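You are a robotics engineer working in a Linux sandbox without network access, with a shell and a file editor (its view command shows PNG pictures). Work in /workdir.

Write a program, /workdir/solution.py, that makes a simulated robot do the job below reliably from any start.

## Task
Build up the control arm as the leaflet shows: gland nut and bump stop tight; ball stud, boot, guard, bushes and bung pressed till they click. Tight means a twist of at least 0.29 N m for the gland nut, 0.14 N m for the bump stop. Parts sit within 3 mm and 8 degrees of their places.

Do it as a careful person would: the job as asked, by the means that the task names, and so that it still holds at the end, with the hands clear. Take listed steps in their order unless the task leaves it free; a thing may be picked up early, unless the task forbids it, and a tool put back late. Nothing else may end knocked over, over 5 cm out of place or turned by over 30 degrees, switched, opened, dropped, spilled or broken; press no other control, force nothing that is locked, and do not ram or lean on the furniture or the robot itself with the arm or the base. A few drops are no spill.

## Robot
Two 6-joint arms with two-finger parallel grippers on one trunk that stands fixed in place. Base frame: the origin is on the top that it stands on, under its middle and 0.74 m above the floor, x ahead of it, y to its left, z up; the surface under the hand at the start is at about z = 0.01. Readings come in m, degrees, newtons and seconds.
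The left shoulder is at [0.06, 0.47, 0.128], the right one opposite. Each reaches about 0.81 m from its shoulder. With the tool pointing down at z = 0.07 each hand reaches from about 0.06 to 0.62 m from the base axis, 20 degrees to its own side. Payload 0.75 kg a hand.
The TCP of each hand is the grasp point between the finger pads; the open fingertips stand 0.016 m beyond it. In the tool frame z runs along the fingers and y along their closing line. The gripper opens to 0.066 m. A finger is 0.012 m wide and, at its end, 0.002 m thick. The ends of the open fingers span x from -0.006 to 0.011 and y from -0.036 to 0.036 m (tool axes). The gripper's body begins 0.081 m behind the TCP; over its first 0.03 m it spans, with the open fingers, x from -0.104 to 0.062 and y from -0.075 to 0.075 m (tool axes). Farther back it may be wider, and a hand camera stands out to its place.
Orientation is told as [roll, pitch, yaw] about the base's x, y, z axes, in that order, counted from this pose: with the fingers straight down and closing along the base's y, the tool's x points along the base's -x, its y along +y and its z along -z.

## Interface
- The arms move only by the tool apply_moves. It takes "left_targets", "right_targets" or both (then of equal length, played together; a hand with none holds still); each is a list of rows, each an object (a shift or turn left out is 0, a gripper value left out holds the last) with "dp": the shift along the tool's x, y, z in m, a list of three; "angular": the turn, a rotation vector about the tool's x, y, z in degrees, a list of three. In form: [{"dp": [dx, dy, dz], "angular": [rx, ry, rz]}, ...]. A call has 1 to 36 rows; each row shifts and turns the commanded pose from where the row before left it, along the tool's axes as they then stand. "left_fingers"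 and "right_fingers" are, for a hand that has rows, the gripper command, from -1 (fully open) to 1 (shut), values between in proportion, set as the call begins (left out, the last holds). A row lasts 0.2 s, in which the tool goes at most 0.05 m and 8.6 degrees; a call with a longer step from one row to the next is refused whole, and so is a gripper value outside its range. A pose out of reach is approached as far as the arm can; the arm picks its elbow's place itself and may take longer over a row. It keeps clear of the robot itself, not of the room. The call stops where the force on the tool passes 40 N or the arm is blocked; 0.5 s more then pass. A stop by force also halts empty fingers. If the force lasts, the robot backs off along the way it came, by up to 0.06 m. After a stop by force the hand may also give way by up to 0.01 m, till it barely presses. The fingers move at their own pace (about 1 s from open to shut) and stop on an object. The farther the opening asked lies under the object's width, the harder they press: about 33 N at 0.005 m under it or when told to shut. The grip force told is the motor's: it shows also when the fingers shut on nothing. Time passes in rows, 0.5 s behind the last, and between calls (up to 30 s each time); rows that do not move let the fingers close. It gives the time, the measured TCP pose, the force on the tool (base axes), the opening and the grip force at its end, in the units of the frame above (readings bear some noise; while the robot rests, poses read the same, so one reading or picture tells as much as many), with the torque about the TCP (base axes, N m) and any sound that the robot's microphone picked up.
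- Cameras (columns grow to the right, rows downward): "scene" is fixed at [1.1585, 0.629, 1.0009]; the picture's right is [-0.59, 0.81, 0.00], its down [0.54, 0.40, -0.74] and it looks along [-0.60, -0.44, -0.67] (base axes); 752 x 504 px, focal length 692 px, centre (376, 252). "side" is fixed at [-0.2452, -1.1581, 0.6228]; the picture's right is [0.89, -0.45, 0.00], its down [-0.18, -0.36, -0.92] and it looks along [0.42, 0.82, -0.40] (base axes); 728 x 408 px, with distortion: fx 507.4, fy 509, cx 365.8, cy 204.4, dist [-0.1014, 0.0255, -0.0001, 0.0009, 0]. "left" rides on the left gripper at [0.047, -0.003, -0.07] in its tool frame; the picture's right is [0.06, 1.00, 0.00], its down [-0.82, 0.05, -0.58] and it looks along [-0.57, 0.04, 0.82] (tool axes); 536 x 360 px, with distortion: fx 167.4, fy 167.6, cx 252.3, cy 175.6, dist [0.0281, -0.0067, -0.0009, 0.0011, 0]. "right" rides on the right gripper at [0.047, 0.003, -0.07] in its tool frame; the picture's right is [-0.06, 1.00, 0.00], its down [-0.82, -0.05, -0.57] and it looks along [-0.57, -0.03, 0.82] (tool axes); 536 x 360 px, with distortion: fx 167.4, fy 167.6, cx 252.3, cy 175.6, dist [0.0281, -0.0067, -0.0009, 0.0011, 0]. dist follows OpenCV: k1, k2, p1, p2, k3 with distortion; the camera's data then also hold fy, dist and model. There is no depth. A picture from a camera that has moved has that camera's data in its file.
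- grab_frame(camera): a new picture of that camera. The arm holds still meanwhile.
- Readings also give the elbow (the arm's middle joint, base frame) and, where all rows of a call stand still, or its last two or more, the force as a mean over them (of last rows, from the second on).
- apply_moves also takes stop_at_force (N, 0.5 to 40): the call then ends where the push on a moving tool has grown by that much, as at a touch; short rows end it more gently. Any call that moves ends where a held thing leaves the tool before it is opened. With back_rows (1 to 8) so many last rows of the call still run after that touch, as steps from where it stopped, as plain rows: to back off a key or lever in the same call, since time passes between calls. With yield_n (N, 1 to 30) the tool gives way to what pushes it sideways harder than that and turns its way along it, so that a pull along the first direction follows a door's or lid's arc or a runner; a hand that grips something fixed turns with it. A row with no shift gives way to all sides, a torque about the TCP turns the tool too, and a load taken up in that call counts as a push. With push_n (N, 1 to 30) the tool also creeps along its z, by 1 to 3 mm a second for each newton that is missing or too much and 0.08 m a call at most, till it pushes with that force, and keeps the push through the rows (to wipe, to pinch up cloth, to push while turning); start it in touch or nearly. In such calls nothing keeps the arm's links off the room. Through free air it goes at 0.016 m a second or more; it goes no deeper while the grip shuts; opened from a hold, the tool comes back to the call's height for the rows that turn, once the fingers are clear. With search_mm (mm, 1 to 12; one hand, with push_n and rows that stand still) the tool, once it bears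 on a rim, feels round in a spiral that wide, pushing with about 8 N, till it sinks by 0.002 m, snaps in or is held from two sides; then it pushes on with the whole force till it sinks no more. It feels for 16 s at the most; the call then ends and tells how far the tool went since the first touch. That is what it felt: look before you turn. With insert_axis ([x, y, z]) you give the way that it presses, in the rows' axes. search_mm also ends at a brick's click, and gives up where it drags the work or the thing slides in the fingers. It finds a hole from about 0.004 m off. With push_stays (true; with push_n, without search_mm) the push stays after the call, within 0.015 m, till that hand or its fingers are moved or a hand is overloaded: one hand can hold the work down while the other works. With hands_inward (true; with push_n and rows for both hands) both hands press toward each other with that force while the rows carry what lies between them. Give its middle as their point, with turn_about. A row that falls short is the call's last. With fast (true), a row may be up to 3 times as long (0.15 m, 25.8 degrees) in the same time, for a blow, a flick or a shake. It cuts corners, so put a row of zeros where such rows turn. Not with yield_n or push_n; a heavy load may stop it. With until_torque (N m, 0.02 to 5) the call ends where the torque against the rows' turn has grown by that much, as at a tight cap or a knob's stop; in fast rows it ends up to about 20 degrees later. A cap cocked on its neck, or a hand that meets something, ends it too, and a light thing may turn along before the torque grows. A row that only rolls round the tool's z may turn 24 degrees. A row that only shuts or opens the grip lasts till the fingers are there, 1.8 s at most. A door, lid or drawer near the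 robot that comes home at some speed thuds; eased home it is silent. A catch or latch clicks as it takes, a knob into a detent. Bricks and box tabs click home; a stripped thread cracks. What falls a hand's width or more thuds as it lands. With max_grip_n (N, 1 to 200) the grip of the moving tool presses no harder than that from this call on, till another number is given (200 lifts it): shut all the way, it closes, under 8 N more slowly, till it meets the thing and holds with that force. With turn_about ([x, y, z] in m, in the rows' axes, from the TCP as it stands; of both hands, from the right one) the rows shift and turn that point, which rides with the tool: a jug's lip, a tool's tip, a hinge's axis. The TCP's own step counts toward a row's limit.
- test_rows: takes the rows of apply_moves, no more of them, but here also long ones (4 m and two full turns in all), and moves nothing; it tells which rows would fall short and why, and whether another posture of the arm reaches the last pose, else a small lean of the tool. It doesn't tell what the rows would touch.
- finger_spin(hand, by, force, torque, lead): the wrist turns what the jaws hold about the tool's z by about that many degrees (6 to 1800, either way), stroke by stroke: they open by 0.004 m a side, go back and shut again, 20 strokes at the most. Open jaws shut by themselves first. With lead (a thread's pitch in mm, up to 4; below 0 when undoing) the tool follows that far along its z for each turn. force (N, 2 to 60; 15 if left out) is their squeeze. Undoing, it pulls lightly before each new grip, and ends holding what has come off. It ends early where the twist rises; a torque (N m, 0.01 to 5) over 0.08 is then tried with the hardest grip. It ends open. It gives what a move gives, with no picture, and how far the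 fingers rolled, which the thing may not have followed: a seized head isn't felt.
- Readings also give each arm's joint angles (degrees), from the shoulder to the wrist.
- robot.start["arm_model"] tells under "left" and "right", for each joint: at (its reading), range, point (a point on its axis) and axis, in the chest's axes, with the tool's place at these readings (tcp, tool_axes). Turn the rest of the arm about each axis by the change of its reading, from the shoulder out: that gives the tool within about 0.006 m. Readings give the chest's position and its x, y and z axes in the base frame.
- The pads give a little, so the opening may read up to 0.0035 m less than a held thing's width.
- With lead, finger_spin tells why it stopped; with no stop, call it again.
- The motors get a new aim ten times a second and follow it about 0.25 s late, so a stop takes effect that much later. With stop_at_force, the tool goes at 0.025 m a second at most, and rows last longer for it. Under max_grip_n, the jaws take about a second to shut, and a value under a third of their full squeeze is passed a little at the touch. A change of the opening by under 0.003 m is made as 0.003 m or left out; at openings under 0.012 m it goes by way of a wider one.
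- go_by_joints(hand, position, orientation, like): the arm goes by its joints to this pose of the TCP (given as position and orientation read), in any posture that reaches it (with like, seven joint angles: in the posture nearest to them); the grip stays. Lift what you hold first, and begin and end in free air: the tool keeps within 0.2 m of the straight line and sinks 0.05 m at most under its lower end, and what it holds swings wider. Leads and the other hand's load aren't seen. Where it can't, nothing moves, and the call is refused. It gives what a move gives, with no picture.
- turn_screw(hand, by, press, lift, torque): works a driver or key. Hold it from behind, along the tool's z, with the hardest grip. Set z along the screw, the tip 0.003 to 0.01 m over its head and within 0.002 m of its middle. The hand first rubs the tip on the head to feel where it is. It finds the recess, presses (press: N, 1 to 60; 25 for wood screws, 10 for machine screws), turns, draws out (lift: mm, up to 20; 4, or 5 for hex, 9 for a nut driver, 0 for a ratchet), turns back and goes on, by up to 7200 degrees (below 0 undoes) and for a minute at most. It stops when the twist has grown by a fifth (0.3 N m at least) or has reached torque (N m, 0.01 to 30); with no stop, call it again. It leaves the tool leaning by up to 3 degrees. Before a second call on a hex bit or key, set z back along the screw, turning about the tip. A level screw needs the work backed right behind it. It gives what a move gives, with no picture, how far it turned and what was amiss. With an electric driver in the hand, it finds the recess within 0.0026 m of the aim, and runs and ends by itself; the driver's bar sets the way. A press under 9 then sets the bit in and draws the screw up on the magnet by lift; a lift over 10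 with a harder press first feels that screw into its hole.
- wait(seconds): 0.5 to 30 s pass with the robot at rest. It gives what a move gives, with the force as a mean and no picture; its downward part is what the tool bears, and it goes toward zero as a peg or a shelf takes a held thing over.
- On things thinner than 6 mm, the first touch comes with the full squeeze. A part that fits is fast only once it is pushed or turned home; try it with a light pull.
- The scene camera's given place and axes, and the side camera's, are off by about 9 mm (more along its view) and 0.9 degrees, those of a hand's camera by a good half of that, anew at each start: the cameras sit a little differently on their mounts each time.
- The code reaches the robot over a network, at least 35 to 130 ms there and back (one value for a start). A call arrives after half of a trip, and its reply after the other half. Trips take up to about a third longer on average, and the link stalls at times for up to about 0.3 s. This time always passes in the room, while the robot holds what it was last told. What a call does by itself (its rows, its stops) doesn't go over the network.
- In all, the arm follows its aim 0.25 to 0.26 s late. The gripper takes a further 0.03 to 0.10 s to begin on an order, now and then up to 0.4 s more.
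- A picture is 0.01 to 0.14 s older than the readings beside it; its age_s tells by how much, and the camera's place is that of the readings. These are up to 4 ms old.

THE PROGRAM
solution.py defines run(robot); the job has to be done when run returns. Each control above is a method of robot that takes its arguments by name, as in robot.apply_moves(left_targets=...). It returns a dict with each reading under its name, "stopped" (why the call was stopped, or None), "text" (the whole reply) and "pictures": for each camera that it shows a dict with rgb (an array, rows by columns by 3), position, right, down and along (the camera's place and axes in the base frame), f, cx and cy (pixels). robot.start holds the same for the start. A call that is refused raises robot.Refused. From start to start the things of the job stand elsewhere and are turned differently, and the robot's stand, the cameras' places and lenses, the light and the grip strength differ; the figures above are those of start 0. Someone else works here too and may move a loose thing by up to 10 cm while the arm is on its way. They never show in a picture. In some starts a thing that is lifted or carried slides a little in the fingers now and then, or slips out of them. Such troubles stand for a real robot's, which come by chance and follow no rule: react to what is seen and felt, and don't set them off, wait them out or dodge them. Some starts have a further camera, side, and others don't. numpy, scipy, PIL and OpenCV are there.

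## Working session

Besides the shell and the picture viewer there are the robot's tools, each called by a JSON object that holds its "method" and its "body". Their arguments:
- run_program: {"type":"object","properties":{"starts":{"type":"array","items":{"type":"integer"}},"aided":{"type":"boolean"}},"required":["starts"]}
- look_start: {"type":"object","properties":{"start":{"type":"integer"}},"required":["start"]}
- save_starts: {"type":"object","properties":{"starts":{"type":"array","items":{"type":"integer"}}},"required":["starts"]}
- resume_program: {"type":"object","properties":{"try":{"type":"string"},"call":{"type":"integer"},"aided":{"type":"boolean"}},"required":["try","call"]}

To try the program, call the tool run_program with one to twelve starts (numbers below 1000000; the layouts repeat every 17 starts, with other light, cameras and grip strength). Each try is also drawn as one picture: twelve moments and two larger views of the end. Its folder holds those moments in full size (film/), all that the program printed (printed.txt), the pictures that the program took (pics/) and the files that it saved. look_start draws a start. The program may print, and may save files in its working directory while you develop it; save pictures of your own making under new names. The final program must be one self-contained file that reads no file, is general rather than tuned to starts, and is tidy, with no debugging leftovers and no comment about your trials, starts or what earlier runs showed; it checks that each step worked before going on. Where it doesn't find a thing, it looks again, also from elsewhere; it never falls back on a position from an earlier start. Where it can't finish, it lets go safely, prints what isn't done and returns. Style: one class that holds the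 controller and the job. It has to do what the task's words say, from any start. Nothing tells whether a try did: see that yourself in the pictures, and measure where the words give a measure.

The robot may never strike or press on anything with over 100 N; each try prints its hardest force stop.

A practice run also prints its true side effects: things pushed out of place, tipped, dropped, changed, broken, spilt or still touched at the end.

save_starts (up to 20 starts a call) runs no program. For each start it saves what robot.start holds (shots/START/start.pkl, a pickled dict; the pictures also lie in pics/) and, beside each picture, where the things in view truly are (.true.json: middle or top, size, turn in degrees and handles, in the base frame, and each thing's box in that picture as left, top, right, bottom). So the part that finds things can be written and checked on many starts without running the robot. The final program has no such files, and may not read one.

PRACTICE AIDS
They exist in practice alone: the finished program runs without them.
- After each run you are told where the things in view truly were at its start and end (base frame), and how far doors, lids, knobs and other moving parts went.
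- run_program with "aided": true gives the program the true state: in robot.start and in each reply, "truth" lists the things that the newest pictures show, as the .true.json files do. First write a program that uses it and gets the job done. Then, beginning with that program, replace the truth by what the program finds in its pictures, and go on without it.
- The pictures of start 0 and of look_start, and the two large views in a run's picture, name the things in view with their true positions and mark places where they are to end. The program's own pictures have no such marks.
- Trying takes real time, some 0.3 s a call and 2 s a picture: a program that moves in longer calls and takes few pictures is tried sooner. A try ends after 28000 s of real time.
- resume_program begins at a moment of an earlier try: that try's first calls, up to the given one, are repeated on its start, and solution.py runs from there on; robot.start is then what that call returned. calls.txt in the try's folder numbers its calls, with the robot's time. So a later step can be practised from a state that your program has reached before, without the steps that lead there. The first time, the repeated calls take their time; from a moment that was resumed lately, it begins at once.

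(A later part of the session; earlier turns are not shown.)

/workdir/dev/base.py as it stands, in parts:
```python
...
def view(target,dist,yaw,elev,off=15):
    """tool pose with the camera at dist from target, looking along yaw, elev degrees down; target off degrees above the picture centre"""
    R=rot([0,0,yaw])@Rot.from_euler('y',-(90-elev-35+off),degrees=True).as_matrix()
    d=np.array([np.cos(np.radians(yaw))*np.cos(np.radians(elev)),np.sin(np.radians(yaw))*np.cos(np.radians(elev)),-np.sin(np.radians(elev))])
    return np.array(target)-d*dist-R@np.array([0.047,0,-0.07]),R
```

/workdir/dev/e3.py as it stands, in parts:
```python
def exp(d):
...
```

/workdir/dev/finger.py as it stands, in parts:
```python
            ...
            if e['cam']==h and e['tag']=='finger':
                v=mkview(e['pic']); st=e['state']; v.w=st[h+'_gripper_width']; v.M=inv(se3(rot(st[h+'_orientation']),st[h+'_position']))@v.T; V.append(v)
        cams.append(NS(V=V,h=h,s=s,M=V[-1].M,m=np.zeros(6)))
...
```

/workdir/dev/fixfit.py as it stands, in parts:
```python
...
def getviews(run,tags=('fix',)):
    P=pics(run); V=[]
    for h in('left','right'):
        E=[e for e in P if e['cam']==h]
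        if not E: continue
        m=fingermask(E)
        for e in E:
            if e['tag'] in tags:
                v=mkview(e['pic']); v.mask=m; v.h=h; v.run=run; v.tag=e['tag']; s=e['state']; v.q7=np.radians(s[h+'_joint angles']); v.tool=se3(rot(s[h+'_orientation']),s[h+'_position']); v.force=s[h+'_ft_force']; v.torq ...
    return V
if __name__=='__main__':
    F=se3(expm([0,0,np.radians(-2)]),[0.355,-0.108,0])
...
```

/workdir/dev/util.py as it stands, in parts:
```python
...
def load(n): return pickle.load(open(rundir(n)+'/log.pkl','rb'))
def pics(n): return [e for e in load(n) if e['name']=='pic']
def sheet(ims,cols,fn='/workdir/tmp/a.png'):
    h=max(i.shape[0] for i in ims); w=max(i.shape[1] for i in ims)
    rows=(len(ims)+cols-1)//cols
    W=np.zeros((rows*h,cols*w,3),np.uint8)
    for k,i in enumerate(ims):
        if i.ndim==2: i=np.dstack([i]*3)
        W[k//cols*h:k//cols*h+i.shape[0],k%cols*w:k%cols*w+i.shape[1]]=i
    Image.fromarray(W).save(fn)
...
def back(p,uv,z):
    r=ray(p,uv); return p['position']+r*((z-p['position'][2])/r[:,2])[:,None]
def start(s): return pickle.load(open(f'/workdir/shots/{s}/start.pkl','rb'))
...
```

```bash
cd /workdir; mkdir -p src; cat > src/10_geometry.py <<'EOF'
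"""Builds up the control arm: ball joint, bushes, sleeves, bump stop and bung.

Every thing is found by fitting its outline to the edges in the hand cameras'
pictures. The clamped arm on its plate also serves as the gauge against which
each robot arm's joint errors are measured.
"""
from functools import partial
from types import SimpleNamespace

import cv2
import numpy as np
from scipy.spatial.transform import Rotation

MM = 0.001
DEG = np.pi / 180
X_AXIS, Y_AXIS, Z_AXIS = np.eye(3)
HANDS = ("left", "right")


# ---------------------------------------------------------------- poses

def turn(vector):
    """The rotation matrix of a rotation vector."""
    return cv2.Rodrigues(np.asarray(vector, float))[0]


def turn_vector(rotation):
    return Rotation.from_matrix(rotation).as_rotvec()


def pose(position=(0, 0, 0), rotation=np.eye(3)):
    result = np.eye(4)
    result[:3, :3], result[:3, 3] = rotation, position
    return result


def inverse(frame):
    return pose(-frame[:3, :3].T @ frame[:3, 3], frame[:3, :3].T)


def nudge(twist):
    """The pose given by three shifts and a rotation vector."""
    return pose(twist[:3], turn(twist[3:6]))


def twist_of(frame):
    return np.r_[frame[:3, 3], turn_vector(frame[:3, :3])]


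def on_table(x, y, yaw=0.0):
    return pose((x, y, 0), turn(Z_AXIS * yaw))


def carry(frame, points):
    return points @ frame[:3, :3].T + frame[:3, 3]


def raised(frame, height):
    return pose(Z_AXIS * height) @ frame


def adjoint(frame):
    """Takes a twist in a frame's own axes into the axes that it is given in."""
    rotation = frame[:3, :3]
    return np.block([[rotation, np.cross(np.eye(3), frame[:3, 3]) @ rotation],
                     [np.zeros((3, 3)), rotation]])


def spread(shift, angle, frame=np.eye(4)):
    """A twist's covariance, from deviations (mm, degrees) in a frame's axes."""
    scale = np.r_[np.ones(3) * shift * MM, np.ones(3) * angle * DEG]
    root = adjoint(frame) * scale
    return root @ root.T


def unit(vectors):
    return vectors / (np.linalg.norm(vectors, axis=-1, keepdims=True) + 1e-12)


# ---------------------------------------------------------------- the arm

TOOL_DOWN = np.diag([-1.0, 1.0, -1.0])
JOINT_AXES = np.array([Z_AXIS, Y_AXIS, Y_AXIS, Z_AXIS, Y_AXIS, Z_AXIS])
LINKS = np.array([[0.05955, 0, 0.3], [0, 0, 0.2], [0, 0, 0.1], [0, 0, 0.1048],
                  [0, 0, 0.095]])
LINK_WEIGHTS = np.array([8.0, 5.0, 4.0, 2.0, 6.0])
MIRROR = {"left": np.array([-1, 1, 1, -1, 1, -1]), "right": np.ones(6)}


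def arm_chain(shoulder, joints):
    """The tool's pose, and each joint's axis and a point on it."""
    rotation, points, axes = turn(Z_AXIS * joints[0]), [shoulder] * 2, [Z_AXIS]
    for axis, link, angle in zip(JOINT_AXES[1:], LINKS, joints[1:]):
        axes.append(rotation @ axis)
        rotation = rotation @ turn(axis * angle)
        points.append(points[-1] + rotation @ link)
    return pose(points[-1], rotation), np.array(axes), np.array(points[:-1])


def jacobian(shoulder, joints):
    """The tool's shift and turn, in base axes, for a turn of each joint."""
    tool, axes, points = arm_chain(shoulder, joints)
    return np.c_[np.cross(axes, tool[:3, 3] - points), axes].T


def weight_torques(shoulder, joints):
    """Roughly what the arm's own weight loads each joint with."""
    tool, axes, points = arm_chain(shoulder, joints)
    middles = np.r_[(points[1:-1] + points[2:]) / 2, [points[-1] - 0.02 * tool[:3, 0]]]
    return np.array([LINK_WEIGHTS[max(j - 1, 0):]
                     @ np.cross(Z_AXIS, middles[max(j - 1, 0):] - points[j]) @ axes[j]
                     for j in range(6)])


def wrist_offset(shoulder, tool):
    return tool[:3, 3] - tool[:3, 2] * LINKS[3:, 2].sum() - shoulder


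def arm_joints(shoulder, tool):
    """The joint angles for a tool pose, with the elbow up and the wrist bent down."""
    wrist = wrist_offset(shoulder, tool)
    upper, fore = np.linalg.norm(LINKS[0]), LINKS[1:3, 2].sum()
    bend = np.arccos(np.clip((wrist @ wrist - upper ** 2 - fore ** 2) / (2 * upper * fore), -1, 1))
    crank = np.arctan2(LINKS[0, 0], LINKS[0, 2])
    waist = np.arctan2(wrist[1], wrist[0])
    lean = (np.arctan2(np.hypot(*wrist[:2]), wrist[2])
            - np.arctan2(fore * np.sin(bend), upper + fore * np.cos(bend)))
    rest = (turn(Z_AXIS * waist) @ turn(Y_AXIS * (lean + bend))).T @ tool[:3, :3]
    return np.array([waist, lean - crank, bend + crank, np.arctan2(rest[1, 2], rest[0, 2]),
                     np.arccos(np.clip(rest[2, 2], -1, 1)), np.arctan2(rest[2, 1], -rest[2, 0])])


EOF
cat > src/20_vision.py <<'EOF'
# ---------------------------------------------------------------- pictures

OPPONENT = np.array([[0.33, 0.34, 0.33], [0.9, -0.9, 0], [-0.6, -0.6, 1.2]], np.float32)
DIRECTIONS = 16


def make_view(picture):
    """A picture with its lens and its read pose, as brightness and two hues."""
    u, _, v = np.linalg.svd(np.c_[picture["right"], picture["down"], picture["along"]])
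    rgb = np.asarray(picture["rgb"], np.float32)
    return SimpleNamespace(
        rgb=rgb, image=rgb @ OPPONENT.T, read=pose(picture["position"], u @ v),
        focal=np.array([picture["f"], picture.get("fy", picture["f"])]),
        centre=np.array([picture["cx"], picture["cy"]]) + PP,
        lens=np.array(picture.get("dist", np.zeros(5))),
        masked=np.zeros(rgb.shape[:2], bool), slopes={})


def pixels(view, points):
    """Where points, given in the camera's axes, show in the picture."""
    depth = np.maximum(points[..., 2], 1e-3)
    x, y = points[..., 0] / depth, points[..., 1] / depth
    k1, k2, p1, p2, k3 = view.lens
    r2 = np.minimum(x * x + y * y, 4.5)
    gain = 1 + r2 * (k1 + r2 * (k2 + r2 * k3)) + np.clip(2 * (p1 * y + p2 * x), -0.1, 0.1)
    return np.stack([x * gain + p2 * r2, y * gain + p1 * r2], -1) * view.focal + view.centre


def pixel_index(view, spots):
    """Rows and columns; spots outside fall on the picture's masked border."""
    rows, columns = view.masked.shape
    return (np.clip(spots[..., 1] + 0.5, 0, rows - 1).astype(int),
            np.clip(spots[..., 0] + 0.5, 0, columns - 1).astype(int))


def in_sight(view, spots):
    return ~view.masked[pixel_index(view, spots)]


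def sample(image, spots):
    spots = spots.astype(np.float32)
    return cv2.remap(image, spots[..., 0], spots[..., 1], cv2.INTER_LINEAR,
                     borderMode=cv2.BORDER_REPLICATE)


def cover(view, bodies, margin):
    """The pixels that convex bodies (corners in the camera's axes) take up."""
    area = np.zeros(view.masked.shape, np.uint8)
    for corners in bodies:
        spots = np.clip(pixels(view, corners), -20000, 20000)
        cv2.fillConvexPoly(area, cv2.convexHull(np.round(spots).astype(np.int32)), 1)
    return cv2.dilate(area, cv2.getStructuringElement(cv2.MORPH_ELLIPSE, (2 * margin + 1,) * 2)) > 0


def project_edges(view, points, tangents):
    """Edge points in the picture, and their outward normals there."""
    spots = pixels(view, points)
    along = unit(pixels(view, points + 1e-4 * tangents) - spots)
    return spots, np.stack([-along[..., 1], along[..., 0]], -1)


def find_edges(view, spots, normals, polarity, reach):
    """For each spot: how far along its normal the picture's edge lies, how clear
    it is, and whether it gets brighter there (polarity tells what is expected)."""
    steps = np.arange(-reach - 1, reach + 1.01, 0.5)
    lines = spots[:, None] + steps[:, None] * normals[:, None]
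    sideways = (normals[:, ::-1] * [1, -1])[:, None]
    profile = sum(sample(view.image, lines + k * sideways) for k in (-1, 0, 1)) / 3
    change, places = profile[:, 3:] - profile[:, :-3], (steps[3:] + steps[:-3]) / 2
    slope = np.linalg.norm(change, axis=2)
    peaks = np.zeros_like(slope)
    peaks[:, 1:-1] = (slope[:, 1:-1] >= slope[:, :-2]) & (slope[:, 1:-1] > slope[:, 2:])
    peaks *= np.where(polarity[:, None] * change[..., 0] < -0.3 * slope, 0.1, 1)
    contrast = slope / (30 + (profile[:, 3:, 0] + profile[:, :-3, 0]) / 2)
    merit = peaks * contrast / (contrast + 0.25) * np.exp(-0.8 * (places / reach) ** 2)
    rows, best = np.arange(len(spots)), np.clip(merit.argmax(1), 1, len(places) - 2)
    before, top, after = (slope[rows, best + k] for k in (-1, 0, 1))
    fine = np.clip(0.25 * (before - after) / np.minimum(before - 2 * top + after, -1e-6), -0.25, 0.25)
    strength = contrast[rows, best] ** 2
    return (places[best] + fine, peaks[rows, best] * strength / (strength + 0.08 ** 2),
            change[rows, best, 0] / (top + 1e-6))


def fit_outline(view, guess, outline, doubt, reach):
    """Moves a thing's pose in the camera's axes till its outline lies on edges.

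    outline(eye) gives the edges seen from a point, doubt is the covariance of the
    guess in the thing's axes, reach the first search range in pixels. The result's
    support is the share of the outline in sight that lies on an edge.
    """
    prior = np.zeros((7, 7))
    prior[:6, :6], prior[6, 6] = np.linalg.inv(doubt), 1 / 0.12 ** 2
    found = SimpleNamespace(pose=guess, support=0.0, seen=0.0, count=0.0, knowledge=np.zeros((6, 6)))
    rounds = 4 + int(4 * np.log(reach / 2))
    for width in np.r_[np.geomspace(reach, 2, rounds), 2]:
        edges = outline(inverse(found.pose)[:3, 3])
        spots, normals = project_edges(view, carry(found.pose, edges[:, :3]),
                                       edges[:, 3:6] @ found.pose[:3, :3].T)
        seen = in_sight(view, spots)
        if seen.sum() < 8:
            found.support = found.seen = found.count = 0.0
            break
        found.seen = edges[seen, 6].sum() / edges[:, 6].sum()
        edges, spots, normals = edges[seen], spots[seen], normals[seen]
        offsets, clarity, rising = find_edges(view, spots, normals, edges[:, 7], width)
        by_shift = np.stack([((pixels(view, carry(found.pose, edges[:, :3] + 1e-5 * axis)) - spots)
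                              * normals).sum(1) / 1e-5 for axis in np.eye(3)], 1)
        slopes = np.c_[by_shift, np.cross(edges[:, :3], by_shift), rising]
        pull = prior @ np.r_[twist_of(inverse(guess) @ found.pose), 0]
        step = np.zeros(7)
        for scale in (1.0, 0.5, 0.25, 0.25):
            weights = clarity * edges[:, 6] / (1 + ((offsets - slopes @ step) / (scale * width)) ** 2)
            knowledge = (slopes.T * weights) @ slopes * (2 / width) ** 2
            step = np.linalg.solve(knowledge + prior, slopes.T @ (weights * offsets) * (2 / width) ** 2 - pull)
        on_edge = (np.abs(offsets - slopes @ step) < 0.9) * np.minimum(2 * clarity, 1)
        found.pose, found.knowledge = found.pose @ nudge(step), knowledge[:6, :6]
        found.count = on_edge @ edges[:, 6]
        found.support = found.count / edges[:, 6].sum()
    return found


def slope_maps(view, slack):
    """For each direction: how clearly an edge runs within slack pixels, across which
    the picture gets brighter that way; then the same for edges of either kind."""
    if slack not in view.slopes:
        smooth = cv2.GaussianBlur(view.image, (0, 0), 0.9)
        across, down = cv2.Sobel(smooth, -1, 1, 0) / 8, cv2.Sobel(smooth, -1, 0, 1) / 8
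        disc = cv2.getStructuringElement(cv2.MORPH_ELLIPSE, (2 * slack + 1,) * 2)
        maps = np.zeros((DIRECTIONS,) + view.masked.shape, np.float32)
        for k in range(DIRECTIONS // 2):
            cos, sin = (np.float32(f(2 * np.pi * k / DIRECTIONS)) for f in (np.cos, np.sin))
            change = across * cos + down * sin
            slope = np.linalg.norm(change, axis=2)
            clear = np.maximum(slope - 1.5 * np.linalg.norm(down * cos - across * sin, axis=2), 0)
            clear = clear / (clear + 0.02 * (30 + smooth[..., 0]))
            for index, sign in ((k, 1), (k + DIRECTIONS // 2, -1)):
                fitting = clear * (sign * change[..., 0] > -0.3 * slope) * ~view.masked
                maps[index] = cv2.GaussianBlur(cv2.dilate(fitting, disc), (0, 0), 0.6 * slack)
        view.slopes[slack] = np.r_[maps, np.maximum(maps, np.roll(maps, DIRECTIONS // 2, 0))]
    return view.slopes[slack]


def rate_places(view, edges, places, slack):
    """How well an outline matches at each place (x, y, yaw) on the table: the summed
    edge clarity and the share of the outline that is in sight."""
    maps, to_camera = slope_maps(view, slack), inverse(view.camera)
    weights = edges[:, 6] / edges[:, 6].sum()
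    matches, shares = [], []
    for batch in np.array_split(places, 1 + len(places) * len(edges) // 100000):
        turns = to_camera[:3, :3] @ Rotation.from_rotvec(batch[:, 2:] * Z_AXIS).as_matrix()
        turns = turns.transpose(0, 2, 1)
        points = edges[:, :3] @ turns + carry(to_camera, batch * [1, 1, 0])[:, None]
        spots, normals = project_edges(view, points, edges[:, 3:6] @ turns)
        angle = np.arctan2(normals[..., 1], normals[..., 0]) + np.pi * (edges[:, 7] < 0)
        layer = np.round(angle * DIRECTIONS / (2 * np.pi)).astype(int) % DIRECTIONS
        rows, columns = pixel_index(view, spots)
        seen = ~view.masked[rows, columns]
        matches.append((maps[layer + DIRECTIONS * (edges[:, 7] == 0), rows, columns] * seen) @ weights)
        shares.append(seen @ weights)
    return np.concatenate(matches), np.concatenate(shares)


def grid(*ranges):
    return np.stack(np.meshgrid(*ranges, indexing="ij"), -1).reshape(-1, len(ranges))


def best_places(places, scores, apart, count):
    """The best places that differ by more than apart in some coordinate."""
    chosen, scores = [], scores.copy()
    while len(chosen) < count and len(scores) and scores.max() > 0:
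        chosen.append(places[scores.argmax()])
        scores[(np.abs(places - chosen[-1]) < apart).all(1)] = 0
    return chosen


# ---------------------------------------------------------------- outlines
# An outline is an array of edge points. Its columns are the position, the tangent
# (anticlockwise round the thing as seen), a weight, and the polarity: 1 where the
# picture should be brighter outside, -1 where darker, 0 where either may be.

def edge_rows(points, tangents, weight, polarity):
    rows = np.empty((len(points), 8))
    rows[:, :3], rows[:, 3:6], rows[:, 6], rows[:, 7] = points, tangents, weight, polarity
    return rows[rows[:, 6] > 0]


def line_edges(start, end, count, polarity, weight=1.0):
    start, end = np.asarray(start, float), np.asarray(end, float)
    return edge_rows(start + np.outer((np.arange(count) + 0.5) / count, end - start),
                     unit(end - start), weight, polarity)


def spokes(count):
    """Level unit vectors all round, and the tangents that go with them."""
    angles = np.arange(count) * 2 * np.pi / count
    outward = np.c_[np.cos(angles), np.sin(angles), np.zeros(count)]
    return outward, outward[:, [1, 0, 2]] * [-1, 1, 1]


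def rounded(points, outward, upward, eye, radius):
    """Where the silhouette of a level edge runs if the edge is rounded off."""
    sight = unit(np.c_[((eye - points) * outward).sum(1), eye[2] - points[:, 2]])
    return points + radius * ((np.abs(sight[:, 1:]) - 1) * outward
                              + (np.abs(sight[:, :1]) - 1) * upward * Z_AXIS)


def post_edges(post, eye):
    """The edges of an upright cylinder, which may be bored."""
    outward, tangents = spokes(int(np.clip(post.radius / 0.6 / MM, 8, 40)))
    rim = post.centre + post.radius * outward
    near = ((eye - rim) * outward).sum(1) > 0
    edges = [edge_rows(rounded(rim + post.top * Z_AXIS, outward, 1, eye, post.rounding), tangents,
                       np.where(near, post.near_weight, 1), np.where(near, -1, post.polarity)),
             edge_rows(rounded(rim + post.foot * Z_AXIS, outward, -1, eye, post.rounding), tangents,
                       near * post.foot_weight, post.polarity),
             edge_rows(post.centre + post.bore * outward + post.top * Z_AXIS, tangents,
                       0.5 * (post.bore > 0), 1)]
    away = (eye - post.centre) * [1, 1, 0]
    if np.linalg.norm(away) > 1.25 * post.radius and post.top - post.foot > 6 * MM:
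        for side in (-1, 1):
            angle = side * np.arccos(post.radius / np.linalg.norm(away))
            flank = post.centre + post.radius * turn(Z_AXIS * angle) @ unit(away)
            ends = (flank + post.foot * Z_AXIS, flank + post.top * Z_AXIS)[::side]
            edges.append(line_edges(*ends, int((post.top - post.foot) / 0.005) + 1, post.polarity))
    return np.vstack(edges) * [1, 1, 1, 1, 1, 1, post.weight, 1]


def slab_edges(slab, eye):
    """The silhouette of a level slab: the foot of its near sides, the top of the far."""
    edges = [np.empty((0, 8))]
    for start, end, outward, count in zip(slab.corners, np.roll(slab.corners, -1, 0),
                                          slab.outward, slab.counts):
        if count:
            near = (eye - start) @ outward > 0
            level = Z_AXIS * (slab.foot if near else slab.top)
            line = line_edges(start + level, end + level, count, 1 if near else slab.polarity)
            line[:, :3] = rounded(line[:, :3], outward, -1 if near else 1, eye, slab.rounding)
            edges.append(line)
    return np.vstack(edges)


def hides(solid, points, eye, margin=MM):
    """Which points a post or slab hides from the eye."""
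    rays = eye - points
    levels = (np.array([[solid.foot + 0.5 * MM], [solid.top - 0.8 * MM]]) - points[:, 2]) / rays[:, 2]
    enter, leave = np.maximum(levels.min(0), 0), np.minimum(levels.max(0), 1)
    if hasattr(solid, "radius"):
        offset, run = (points - solid.centre)[:, :2], rays[:, :2]
        a, b = (run * run).sum(1) + 1e-12, (offset * run).sum(1)
        root = np.sqrt(np.maximum(b * b - a * ((offset * offset).sum(1) - (solid.radius + margin) ** 2), 0))
        return np.minimum(leave, (root - b) / a) > np.maximum(enter, -(root + b) / a)
    speed = rays @ solid.outward.T + 1e-12
    crossing = ((solid.corners * solid.outward).sum(1) + margin - points @ solid.outward.T) / speed
    return (np.minimum(leave, np.where(speed > 0, crossing, 1).min(1))
            > np.maximum(enter, np.where(speed < 0, crossing, 0).max(1)))


def solids_outline(solids, eye):
    """The edges of posts and slabs that none of the others hides."""
    each = [(post_edges if hasattr(solid, "radius") else slab_edges)(solid, eye) for solid in solids]
    edges, owner = np.vstack(each), np.repeat(np.arange(len(each)), [len(e) for e in each])
    hidden = np.any([hides(solid, edges[:, :3], eye) & (owner != k) for k, solid in enumerate(solids)], 0)
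    return edges[~hidden]


def turned_outline(kind, eye):
    """The silhouette and the visible rims of a turned part."""
    outward, tangents = spokes(48)
    radius, height = kind.profile.T
    run, rise = np.diff(kind.profile, axis=0).T
    # Each band's normal is (rise, -run); the foot and the top close the profile.
    normal = unit(np.r_[[[0, -1]], np.c_[rise, -run], [[0, 1]]])
    base = np.r_[kind.profile[:1], kind.profile]
    facing = normal[:, :1] * (outward @ eye - base[:, :1]) + normal[:, 1:] * (eye[2] - base[:, 1:]) > 0
    ring, spoke = np.nonzero(facing[:-1] != facing[1:])
    convex = normal[:-1, 0] * normal[1:, 1] - normal[:-1, 1] * normal[1:, 0] > 0
    points = [radius[ring, None] * outward[spoke] + height[ring, None] * Z_AXIS]
    sense = np.sign((eye[2] - height[ring]) * (normal[ring, 0] + normal[ring + 1, 0])
                    - (outward[spoke] @ eye - radius[ring]) * (normal[ring, 1] + normal[ring + 1, 1]))
    edges = [edge_rows(points[0], tangents[spoke] * sense[:, None],
                       convex[ring] * radius[ring] / kind.radius, kind.polarity)]
    distance, bearing = np.hypot(*eye[:2]) + 1e-9, np.arctan2(eye[1], eye[0])
    for k in np.flatnonzero(rise > 0.9 * MM):
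        cosine = (radius[k] + run[k] / rise[k] * (eye[2] - height[k])) / distance
        if abs(cosine) < 0.95:
            length = np.hypot(run[k], rise[k]) * np.sqrt(1 - cosine ** 2) * distance / np.linalg.norm(eye)
            share = length * 48 / (2 * np.pi * kind.radius)
            for side in (-1, 1):
                angle = bearing + side * np.arccos(cosine)
                ends = [(r * np.cos(angle), r * np.sin(angle), z) for r, z in kind.profile[k:k + 2]]
                edges.append(line_edges(*ends[::side], int(share) + 1, kind.polarity, share / (int(share) + 1)))
    for r, z, polarity, weight in kind.rims:
        # A rim of the profile counts here only where it is no silhouette.
        at = np.flatnonzero(np.hypot(radius - r, height - z) < 1e-6)
        shown = facing[at[0]] & facing[at[0] + 1] if len(at) else (eye[2] - z) * (z - kind.height / 2) > 0
        edges.append(edge_rows(r * outward + z * Z_AXIS, tangents * np.sign(eye[2] - z),
                               shown * weight * r / kind.radius, polarity))
    edges = np.vstack(edges)
    rays = eye - edges[:, :3]
    along = (kind.slices[:, 1] - edges[:, 2:3]) / (rays[:, 2:] + 1e-9)
    passing = np.hypot(edges[:, :1] + along * rays[:, :1], edges[:, 1:2] + along * rays[:, 1:2])
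    return edges[~((along > 1e-3) & (passing < kind.slices[:, 0] - 0.1 * MM)).any(1)]


EOF
cat > src/30_things.py <<'EOF'
# ---------------------------------------------------------------- the things (mm)

def post(x, y, radius, foot, top, bore=0, rounding=0, polarity=1, near_weight=0.0,
         foot_weight=1.0, weight=1.0):
    return SimpleNamespace(centre=np.array([x, y, 0]) * MM, radius=radius * MM, foot=foot * MM,
                           top=top * MM, bore=bore * MM, rounding=rounding * MM, polarity=polarity,
                           near_weight=near_weight, foot_weight=foot_weight, weight=weight)


def slab(corners, foot, top, counts, rounding=0, polarity=1):
    corners = np.c_[corners, np.zeros(len(corners))] * MM
    outward = np.cross(unit(np.roll(corners, -1, 0) - corners), Z_AXIS)
    return SimpleNamespace(corners=corners, outward=outward, foot=foot * MM, top=top * MM,
                           counts=counts, rounding=rounding * MM, polarity=polarity)


# The fixture's axes: from the middle of its plate's foot, y towards the ball joint.
HOUSING, SMALL_EYE, LARGE_EYE = (-37.6, 155.9), (-62.4, -80.0), (62.7, -150.4)
PAD, BOSS = (-39.2, 60.6), (14.8, -70.1)
FIXTURE = [
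    slab([(-107, -200), (107, -200), (107, 200), (-107, 200)], 0, 10.1, (40, 70, 40, 70), 0.4, 0),
    slab([(-58.6, 130), (-57.9, 48), (-18.7, 48), (-19.1, 130)], 31.3, 51, (20, 0, 20, 0), 1.9),
    slab([(-57.5, 40), (-78.4, -55), (-20, -55), (-20, 40)], 31.3, 51, (20, 0, 0, 0), 1.9),
    slab([(-5.9, -75), (31.9, -136), (65.4, -115), (-2.4, -12)], 31.3, 51, (12, 0, 24, 0), 1.9),
    slab([(-37.2, -2.6), (57.3, -2.6), (57.3, 14.2), (-37.2, 14.2)], 51, 59.5, (16, 3, 16, 3)),
    slab([(22, -6), (56, -6), (56, 18), (22, 18)], 10, 50, (0, 0, 0, 0)),
    post(*HOUSING, 26.6, 31.4, 53.4, rounding=1.2),
    post(*HOUSING, 21.6, 53.4, 63.5, bore=18.1, polarity=-1, foot_weight=0),
    post(*SMALL_EYE, 26.1, 23.2, 57.6, bore=19.3, rounding=-1.2, near_weight=0.2),
    post(*LARGE_EYE, 29.8, 23.2, 57.6, bore=23.2, rounding=-1.2, near_weight=0.2),
    post(*PAD, 18, 51, 54.3, polarity=0, near_weight=0.5, foot_weight=0),
    post(*PAD, 3.8, 54.3, 62, polarity=-1),
    post(*BOSS, 14, 51, 61.9, bore=6.8, near_weight=0.5),
] + [post(x, y, 6.7, 10.1, 14.8, polarity=0, weight=0.3) for x in (-93.8, 93.8) for y in (-186.8, 186.8)]

# A finger in the tool's axes, with y counted outward from its pad.
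FINGER = np.array([(x, y, z) for z, xs, ys in ((16, (-1.6, 8.3), (0, 2)), (-30, (-18.4, 18), (4.6, 22.3)),
                                               (-45, (-24, 20), (6, 25)), (-78, (-22, 20), (4, 26)))
                   for x in xs for y in ys]) * MM
KNUCKLE = grid((0, 26), (0, 26), (-45, -62)) * MM


def both_fingers(points, opening):
    return [(points + Y_AXIS * opening / 2) * [1, side, 1] for side in (-1, 1)]


def finger_outline(opening, _eye):
    corners = np.array([(14.7, 16.1, -16.5), (8.5, 2.5, 14.4), (7.3, 0, 15.8), (-0.6, 0, 15.9),
                        (-2.2, 0.2, 14.1), (-21.3, 5.5, -38)]) * MM
    return np.vstack([line_edges(*finger[k:k + 2][::side], count, 1)
                      for side, finger in zip((-1, 1), both_fingers(corners, opening))
                      for k, count in ((0, 20), (2, 6), (4, 24))])


def turned(profile, rims, polarity, **traits):
    """A turned part: its profile (radius, height) from the foot up, and the rims
    that show as edges (radius, height, polarity, weight)."""
    profile = np.array(profile, float) * MM
    slices = np.vstack([np.linspace(a, b, 2 + int((b[1] - a[1]) / 0.003))
                        for a, b in zip(profile, profile[1:])])
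    return SimpleNamespace(profile=profile, slices=slices, radius=profile[:, 0].max(),
                           height=profile[-1, 1], polarity=polarity,
                           rims=[(r * MM, z * MM, sign, weight) for r, z, sign, weight in rims], **traits)


EOF
cat > dev/lib.py <<'EOF'
import glob,pickle,time
PP=-0.5
for f in sorted(glob.glob('/workdir/src/[1-8]*.py')): exec(compile(open(f).read(),f,'exec'))
from util import pics,sheet,rundir,load
SH={'left':np.array([0.06,0.47,0.128]),'right':np.array([0.06,-0.47,0.128])}
def toolof(s,h): return pose(s[h+'_position'],Rotation.from_euler('xyz',s[h+'_orientation'],degrees=True).as_matrix()@TOOL_DOWN)
def overlay(view,items,sc=2,gamma=0.8):
    im=cv2.resize((255*(view.rgb/255.)**gamma).astype(np.uint8),None,fx=sc,fy=sc,interpolation=cv2.INTER_CUBIC)
    for T,outline in items:
        e=outline(inverse(T)[:3,3]); uv=pixels(view,carry(T,e[:,:3]))
        for p,ok in zip(uv,in_sight(view,uv)):
            if ok: cv2.circle(im,tuple(np.round(((p+.5)*sc-.5)*8).astype(int)),7,(255,0,0),-1,cv2.LINE_AA,3)
    return im
EOF
cat > dev/t_cal.py <<'EOF'
from lib import *
import sys
def views_of(run,h):
    V=[]
    for e in pics(run):
        if e['cam']==h:
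            v=make_view(e['pic']); v.tool=toolof(e['state'],h); v.opening=e['state'][h+'_gripper_width']; v.tag=e['tag']; v.h=h; v.truth=e['truth']; v.force=e['state'][h+'_ft_force']+e['state'][h+'_ft_torque']; V.append(v)
    Ms=[inverse(v.tool)@v.read for v in V]; M0=Ms[0]@nudge(np.median([twist_of(inverse(Ms[0])@M) for M in Ms],0))
    med=make_view(dict(e['pic'] if e['cam']==h else [x for x in pics(run) if x['cam']==h][0]['pic'],rgb=np.percentile([v.rgb for v in V if v.opening>0.065][:6],70,axis=0)))
    f=fit_outline(med,inverse(M0),partial(finger_outline,0.066),spread([4,4,7],0.35,M0),25)
    M=inverse(f.pose)
    for v in V:
        v.q=arm_joints(SH[h],v.read@inverse(M0)); v.camera=v.read@inverse(M0)@M
        v.masked=cover(v,[carry(f.pose,b) for p in(FINGER,KNUCKLE) for b in both_fingers(p,v.opening)],4)
        v.masked[:3]=v.masked[-3:]=True; v.masked[:,:3]=v.masked[:,-3:]=True
    return V,M0,M,f
fo=partial(solids_outline,FIXTURE)
def first(v):
    places=grid(np.arange(0.2,0.5,0.012),np.arange(-0.25,0.25,0.012),np.arange(-24,25,4)*DEG)
    e=fo(v.camera[:3,3]-[0.34,0,0]); e=e[e[:,6]>0.6][::3]
    m,s=rate_places(v,e,places,4)
    best=None
    for p in best_places(places,m/(s+0.15),[0.03,0.03,6*DEG],6):
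        G=inverse(v.camera)@on_table(*p)
        f=fit_outline(v,G,fo,spread(10,4,inverse(G))+spread([20,20,1],[1,1,4]),14)
        if best is None or f.count*f.support>best.count*best.support: best=f
    v.slopes={}
    return best
if __name__=='__main__':
  out={}
  for run in [(4,0),(4,17)]+[(5,s) for s in [1,2,4,5,6,8,9,10,11,12,14,16]]:
    for h in HANDS:
        t=time.time(); V,M0,M,ff=views_of(run,h)
        k=1 if run[0]==4 else 4
        f=first(V[k]); s=f'{run} {h} fing {ff.support:.2f} first {f.support:.2f}/{f.count:.0f} |'
        F=V[k].camera@f.pose; rec=[]
        for v in V:
            G=inverse(v.camera)@F
            g=fit_outline(v,G,fo,spread(6,1.5,inverse(G)),14)
            if g.count>60:
                g=fit_outline(v,g.pose,fo,spread(20,5,inverse(G)),4); s+=f' {g.support:.2f}'
                if g.support>0.6: rec.append(dict(q=v.q,T=g.pose,K=g.knowledge,n=g.count,force=v.force,i=V.index(v) if False else [id(x) for x in V].index(id(v))))
        out[run,h]=dict(M0=M0,M=M,KM=ff.knowledge,rec=rec,F=F)
        print(s[:130],round(time.time()-t,1))
  pickle.dump(out,open('/workdir/tmp/cal.pkl','wb'))
  ims=[]
  for v in (V[4],V[11],V[13]):
    im=v.rgb.copy(); im[v.masked,0]+=60; ims.append(np.clip(im,0,255).astype(np.uint8))
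  sheet(ims,3)
EOF
cd dev; python3 t_cal.py
```

```text
(4, 0) left fing 1.00 first 0.87/370 | 0.87 0.84 0.85 0.81 0.73 0.84 0.81 0.78 0.74 0.82 0.39 0.60 0.53 0.40 6.0
(4, 0) right fing 1.00 first 0.76/406 | 0.74 0.75 0.81 0.76 0.82 0.69 0.67 0.79 0.74 0.76 0.78 0.69 0.68 0.73 0.81 0.61 0.65 0.86  9.8
(4, 17) left fing 1.00 first 0.91/376 | 0.90 0.83 0.82 0.84 0.73 0.83 0.80 0.80 0.76 0.82 0.37 0.52 0.44 0.66 0.98 5.5
(4, 17) right fing 1.00 first 0.77/407 | 0.79 0.77 0.84 0.82 0.82 0.74 0.77 0.82 0.73 0.75 0.81 0.73 0.74 0.75 0.83 0.67 0.74 0.83 9.0
(5, 1) left fing 1.00 first 0.87/347 | 0.33 0.57 0.85 0.84 0.87 0.78 0.84 0.88 0.31 4.2
(5, 1) right fing 1.00 first 0.74/360 | 0.78 0.78 0.79 0.80 0.74 0.79 0.81 0.81 0.76 0.75 0.80 5.0
(5, 2) left fing 1.00 first 0.85/441 | 0.31 0.85 0.84 0.81 0.85 0.80 0.85 0.83 0.77 5.2
(5, 2) right fing 1.00 first 0.80/423 | 0.74 0.79 0.81 0.82 0.80 0.71 0.73 0.81 0.75 0.95 5.0
(5, 4) left fing 1.00 first 0.79/330 | 0.37 0.33 0.88 0.85 0.79 0.84 0.85 0.85 0.86 5.1
(5, 4) right fing 1.00 first 0.63/325 | 0.74 0.75 0.74 0.78 0.63 0.78 0.76 0.72 0.72 0.63 6.0
(5, 5) left fing 1.00 first 0.84/389 | 0.83 0.84 0.83 0.82 0.84 0.78 0.81 0.83 0.77 0.53 0.56 0.53 5.1
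(5, 5) right fing 1.00 first 0.80/372 | 0.76 0.80 0.79 0.80 0.80 0.66 0.78 0.84 0.73 4.4
(5, 6) left fing 1.00 first 0.71/247 | 0.85 0.83 0.83 0.83 0.71 0.74 0.40 0.74 0.80 3.7
(5, 6) right fing 1.00 first 0.79/357 | 0.78 0.78 0.81 0.84 0.79 0.80 0.83 0.83 0.68 0.75 0.77 0.78 0.78 5.1
(5, 8) left fing 1.00 first 0.80/278 | 0.34 0.86 0.84 0.79 0.81 0.95 0.88 0.58 0.83 4.4
(5, 8) right fing 1.00 first 0.85/383 | 0.46 0.81 0.85 0.88 0.85 0.78 0.86 0.89 0.79 0.50 0.52 0.45 0.43 5.2
(5, 9) left fing 1.00 first 0.76/393 | 0.83 0.82 0.84 0.78 0.76 0.81 0.76 0.76 0.74 0.34 5.5
(5, 9) right fing 1.00 first 0.65/271 | 0.70 0.72 0.73 0.76 0.65 0.75 0.79 0.73 0.68 4.7
(5, 10) left fing 1.00 first 0.82/382 | 0.41 0.85 0.83 0.87 0.82 0.70 0.82 0.74 0.80 0.80 0.81 4.6
(5, 10) right fing 1.00 first 0.80/304 | 0.77 0.83 0.82 0.76 0.80 0.70 0.74 0.81 0.75 0.63 0.80 0.54 0.84 5.1
(5, 11) left fing 1.00 first 0.70/280 | 0.79 0.77 0.74 0.71 0.70 0.60 0.69 0.64 0.72 4.2
(5, 11) right fing 1.00 first 0.79/274 | 0.78 0.83 0.82 0.89 0.79 0.92 0.79 0.75 0.67 4.7
(5, 12) left fing 1.00 first 0.70/316 | 0.82 0.81 0.84 0.79 0.72 0.88 0.88 0.44 0.82 4.4
(5, 12) right fing 1.00 first 0.73/338 | 0.79 0.79 0.82 0.83 0.73 0.69 0.88 0.77 0.76 0.35 4.8
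(5, 14) left fing 1.00 first 0.80/345 | 0.79 0.81 0.80 0.78 0.80 0.70 0.81 0.77 0.76 4.7
(5, 14) right fing 1.00 first 0.80/365 | 0.28 0.35 0.79 0.76 0.80 0.65 0.83 0.85 0.26 4.1
(5, 16) left fing 1.00 first 0.83/289 | 0.85 0.80 0.82 0.76 0.82 0.88 0.83 0.76 0.82 2.7
(5, 16) right fing 1.00 first 0.81/351 | 0.22 0.40 0.80 0.79 0.82 0.76 0.81 0.80 0.30 3.4
```

View /workdir/tmp/a.png

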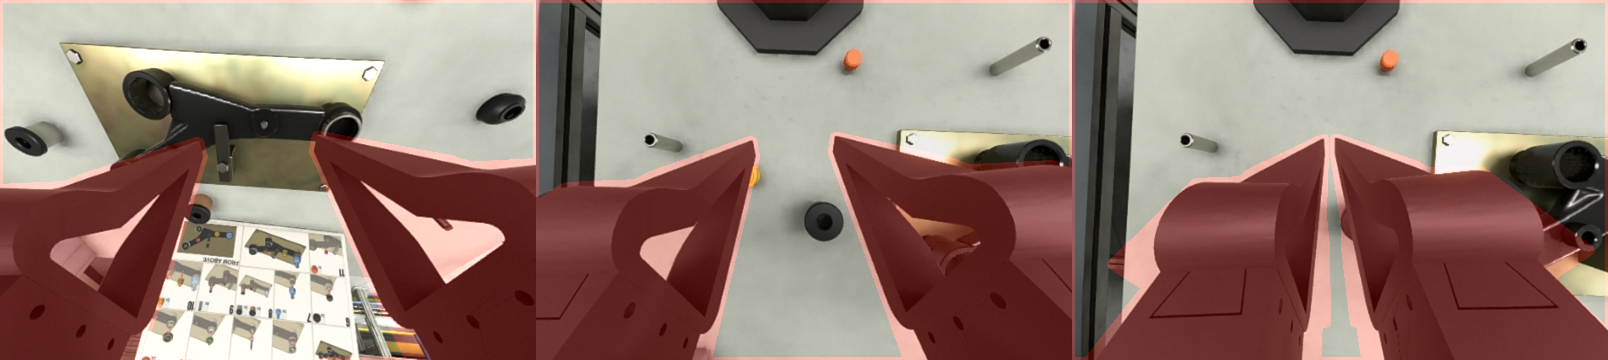

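```bash
cd /workdir/dev; cat > t_kin.py <<'EOF'
from lib import *
from scipy.optimize import least_squares
import sys
C=pickle.load(open('/workdir/tmp/cal.pkl','rb'))
runs=list(dict.fromkeys(k[0] for k in C))
def whit(cov): return np.linalg.inv(np.linalg.cholesky(cov))
PR=np.r_[[1.5*DEG]*6,np.array([.15,.15,1.5,1.5,1.5])*DEG]
NP=len(PR)+6
def true_tool(h,r,a): return arm_chain(SH[h],r['q']+a[:6]+np.r_[0,a[6:11]]*r['g'])[0]
allres=[]; sol={}
for run in runs:
    for h in HANDS:
        c=C[run,h]; c['WM']=whit(np.linalg.inv(c['KM']+np.linalg.inv(spread([4,4,7],0.35,c['M0'])))+spread(0.3,0.2))
        c['rec']=[r for r in c['rec'] if r['n']>130]
        for r in c['rec']:
            r['g']=weight_torques(SH[h],r['q']); A=adjoint(c['M']@r['T']); r['W']=whit(A@np.linalg.inv(r['K']/4+np.eye(6))@A.T+spread(0.5,0.15))
    F0=C[run,'left']['F']; f0=np.array([F0[0,3],F0[1,3],np.arctan2(F0[1,0],F0[0,0])])
    def res(x,raw=False):
        F=on_table(*(f0+x[:3])); out=[]; rw=[]
        for k,h in enumerate(HANDS):
            c=C[run,h]; a=x[4+NP*k:][:NP]; M=inverse(nudge(a[-6:]))@c['M']
            for r in c['rec']:
                T=r['T'].copy(); T[:3,3]*=1+x[3]
                e=twist_of(inverse(true_tool(h,r,a))@F@inverse(T)@inverse(M)); out.append(r['W']@e); rw.append(e); r['e']=e
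            out+=[a[:-6]/PR,c['WM']@a[-6:]]
        return np.array(rw) if raw else np.concatenate(out)
    x=least_squares(res,np.zeros(4+2*NP),loss='soft_l1',f_scale=2,max_nfev=8).x
    e=res(x,True); allres.append(e); sol[run]=(f0+x[:3],x)
    print(run,(f0+x[:3]).round(3),'s',x[3].round(4),'rms',(np.sqrt((e**2).mean(0))*[1e3,1e3,1e3,57,57,57]).round(2))
    for k in(0,1):
        a=x[4+NP*k:][:NP]; print('    ',(a[:6]/DEG).round(1),(a[6:11]/DEG).round(2),(a[-6:]*[1e3,1e3,1e3,57,57,57]).round(1))
pickle.dump((C,sol),open('/workdir/tmp/kin.pkl','wb'))
EOF
python3 t_kin.py
```

```text
(4, 0) [ 0.376 -0.102  0.012] s 0.0052 rms [1.89 1.85 2.83 0.97 0.92 0.32]
     [-0.3 -0.  -0.1 -0.5 -0.3 -0.2] [-0.02 -0.24  0.05 -0.06 -0.  ] [-3.9  2.  -0.6 -0.1  0.1  0.2]
     [-0.4  0.2 -0.1  0.9  0.1  0.5] [-0.03 -0.25 -0.04  0.06  0.  ] [-0.2  1.   1.6  0.1 -0.2 -0.5]
(4, 17) [ 0.375 -0.1    0.009] s 0.0044 rms [1.97 2.29 4.11 0.87 0.83 0.32]
     [-0.3 -0.  -0.  -0.5 -0.2 -0.2] [-0.05 -0.14  0.03 -0.05 -0.  ] [-3.7  2.9 -0.  -0.1  0.1  0.2]
     [-0.4  0.3 -0.   0.9  0.1  0.5] [ 0.12 -0.16 -0.04  0.04  0.  ] [ 0.3 -1.1  1.   0.2 -0.1 -0.5]
(5, 1) [ 0.375 -0.005  0.002] s 0.0022 rms [2.09 2.5  3.35 1.81 2.41 1.77]
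     [-0.2 -0.   0.1 -0.7  0.   0.1] [-0.12  0.16  0.08 -0.02  0.  ] [ 0.2 -0.1 -0.1 -0.3  0.  -0.1]
     [ 0.3  0.2 -0.  -0.3 -0.2 -0.7] [ 0.05 -0.02  0.08 -0.01 -0.  ] [-0.8  0.8 -0.3 -0.1 -0.2  0.7]
(5, 2) [ 0.328  0.042 -0.041] s 0.0019 rms [2.45 7.18 3.99 1.3  1.39 0.6 ]
     [ 0.1  0.  -0.  -0.4 -0.  -0.1] [-0.05 -0.19 -0.   -0.   -0.  ] [ 1.1 -2.3 -0.3  0.   0.   0.1]
     [-0.3  0.   0.  -0.1 -0.1  0.1] [-0.12  0.01  0.03 -0.02 -0.  ] [-1.1 -1.7  0.2  0.1  0.  -0.1]
(5, 4) [ 0.364 -0.005  0.037] s -0.0069 rms [2.94 5.98 2.87 1.22 1.14 0.41]
     [-0.5 -0.2  0.2  1.5  0.5  0.6] [-0.11  0.46 -0.15  0.09  0.  ] [-0.1  4.6  0.7  0.1 -0.1 -0.4]
     [ 0.2  0.1  0.1 -1.9  0.7 -0.2] [-0.05  0.26 -0.04  0.04  0.  ] [ 0.1  1.1  0.7 -0.6 -0.5  0.1]
(5, 5) [0.32  0.045 0.008] s -0.0025 rms [1.49 1.72 2.21 0.58 0.58 0.16]
     [ 1.7 -0.1  0.2 -3.4  1.3 -0.3] [ 0.01  0.07 -0.4   0.13 -0.  ] [-2.   0.5  0.4  0.1 -0.1  0.1]
     [ 1.4 -0.   0.  -3.4  0.5  1.3] [ 0.05 -0.09  0.05 -0.05 -0.  ] [-0.1 -0.1  0.2 -0.1  0.  -0.8]
(5, 6) [ 0.278 -0.107 -0.012] s -0.0045 rms [3.68 6.15 2.32 1.13 1.   0.22]
     [ 0.6 -0.1  0.  -0.6  0.4 -0.1] [-0.    0.01 -0.21  0.03  0.  ] [ 0.7 -0.4  0.4  0.1  0.4  0.1]
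     [-0.  -0.1 -0.  -0.5 -0.8 -0.4] [ 0.01 -0.04  0.1  -0.08 -0.  ] [-0.1 -0.  -0.8 -0.1  0.4  0.4]
(5, 8) [ 0.372 -0.105  0.024] s -0.0037 rms [2.16 2.83 1.13 0.41 0.54 0.82]
     [ 0.2 -0.5  0.2 -1.2  1.5  1.2] [ 0.04  0.16 -0.34  0.12 -0.  ] [ 0.2 -0.1 -0.  -0.1  0.2 -0.9]
     [ 1.   0.3  0.  -3.4 -0.2 -0.6] [-0.01 -0.02  0.1  -0.11  0.  ] [ 1.7  0.4 -0.4 -0.5 -0.2  0.2]
(5, 9) [0.378 0.097 0.   ] s 0.0001 rms [2.21 3.12 2.56 0.65 0.84 0.29]
     [-0.2  0.5 -0.1  2.  -0.9 -0.4] [-0.01 -0.21  0.18 -0.08  0.  ] [-0.1  1.5 -0.6  0.1 -0.1  0.4]
     [-0.8  0.1  0.   0.   0.3  1.4] [-0.04 -0.06 -0.02  0.1   0.  ] [ 1.4  0.2  0.  -0.  -0.4 -1.1]
(5, 10) [ 0.266 -0.056 -0.013] s -0.0021 rms [ 4.75  2.89 12.22  1.04  1.49  0.69]
     [ 0.1 -0.1  0.1 -1.   0.3 -0.2] [-0.09  0.23 -0.06  0.01 -0.  ] [ 0.  -0.2  0.  -0.1  0.1  0.2]
     [-1.1  0.   0.2 -1.2  0.8  0.4] [ 0.    0.68 -0.09 -0.   -0.  ] [ 2.8 -2.9 -0.3 -0.2 -0.2 -0.4]
(5, 11) [ 0.276 -0.104  0.007] s -0.0011 rms [1.56 3.26 3.92 0.77 1.48 0.46]
     [-0.2  0.  -0.1  0.1 -0.3  0. ] [-0.   -0.19  0.11 -0.03 -0.  ] [-0.6  0.1 -0.4  0.  -0.1 -0. ]
     [ 0.   0.1 -0.1 -0.7 -0.3 -0.1] [ 0.06 -0.34  0.04 -0.02  0.  ] [-0.6 -0.9 -1.1 -0.  -0.1  0.1]
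(5, 12) [ 0.367 -0.108 -0.015] s -0.0016 rms [1.73 2.6  3.18 0.93 1.29 3.5 ]
     [ 0.1  0.   0.   0.2 -0.  -0. ] [ 0.05  0.01  0.   -0.    0.  ] [ 0.2 -0.3 -0.2  0.1 -0.1  0. ]
     [-0.1 -0.   0.1  0.1  0.2  0.2] [-0.05  0.35  0.    0.01 -0.  ] [-0.3 -0.4  1.6  0.   0.  -0.2]
(5, 14) [ 0.323 -0.049  0.019] s -0.0017 rms [2.42 3.96 2.84 1.82 2.23 1.23]
     [-0.4  0.1  0.1  2.2 -0.   0.7] [-0.08  0.23  0.   -0.01 -0.  ] [-0.3  0.2  0.  -0.2 -0.1 -0.5]
     [ 0.7  0.  -0.3 -1.4 -0.5 -1. ] [ 0.25 -0.69 -0.08 -0.04  0.  ] [-0.2 -0.1 -0.3 -0.3  0.2  0.8]
(5, 16) [ 0.367 -0.108 -0.019] s -0.0012 rms [2.74 3.37 1.48 0.47 0.18 0.1 ]
     [-0.2 -0.   0.1  0.5  0.9 -0.9] [ 0.   -0.06 -0.16  0.01  0.  ] [ 0.6 -0.5 -0.1  0.2 -0.2  0.6]
     [ 1.3 -0.3  0.  -2.8  1.1 -2.1] [ 0.01  0.   -0.45  0.08  0.  ] [ 3.  -0.5 -0.5  0.   0.2  1.5]
```

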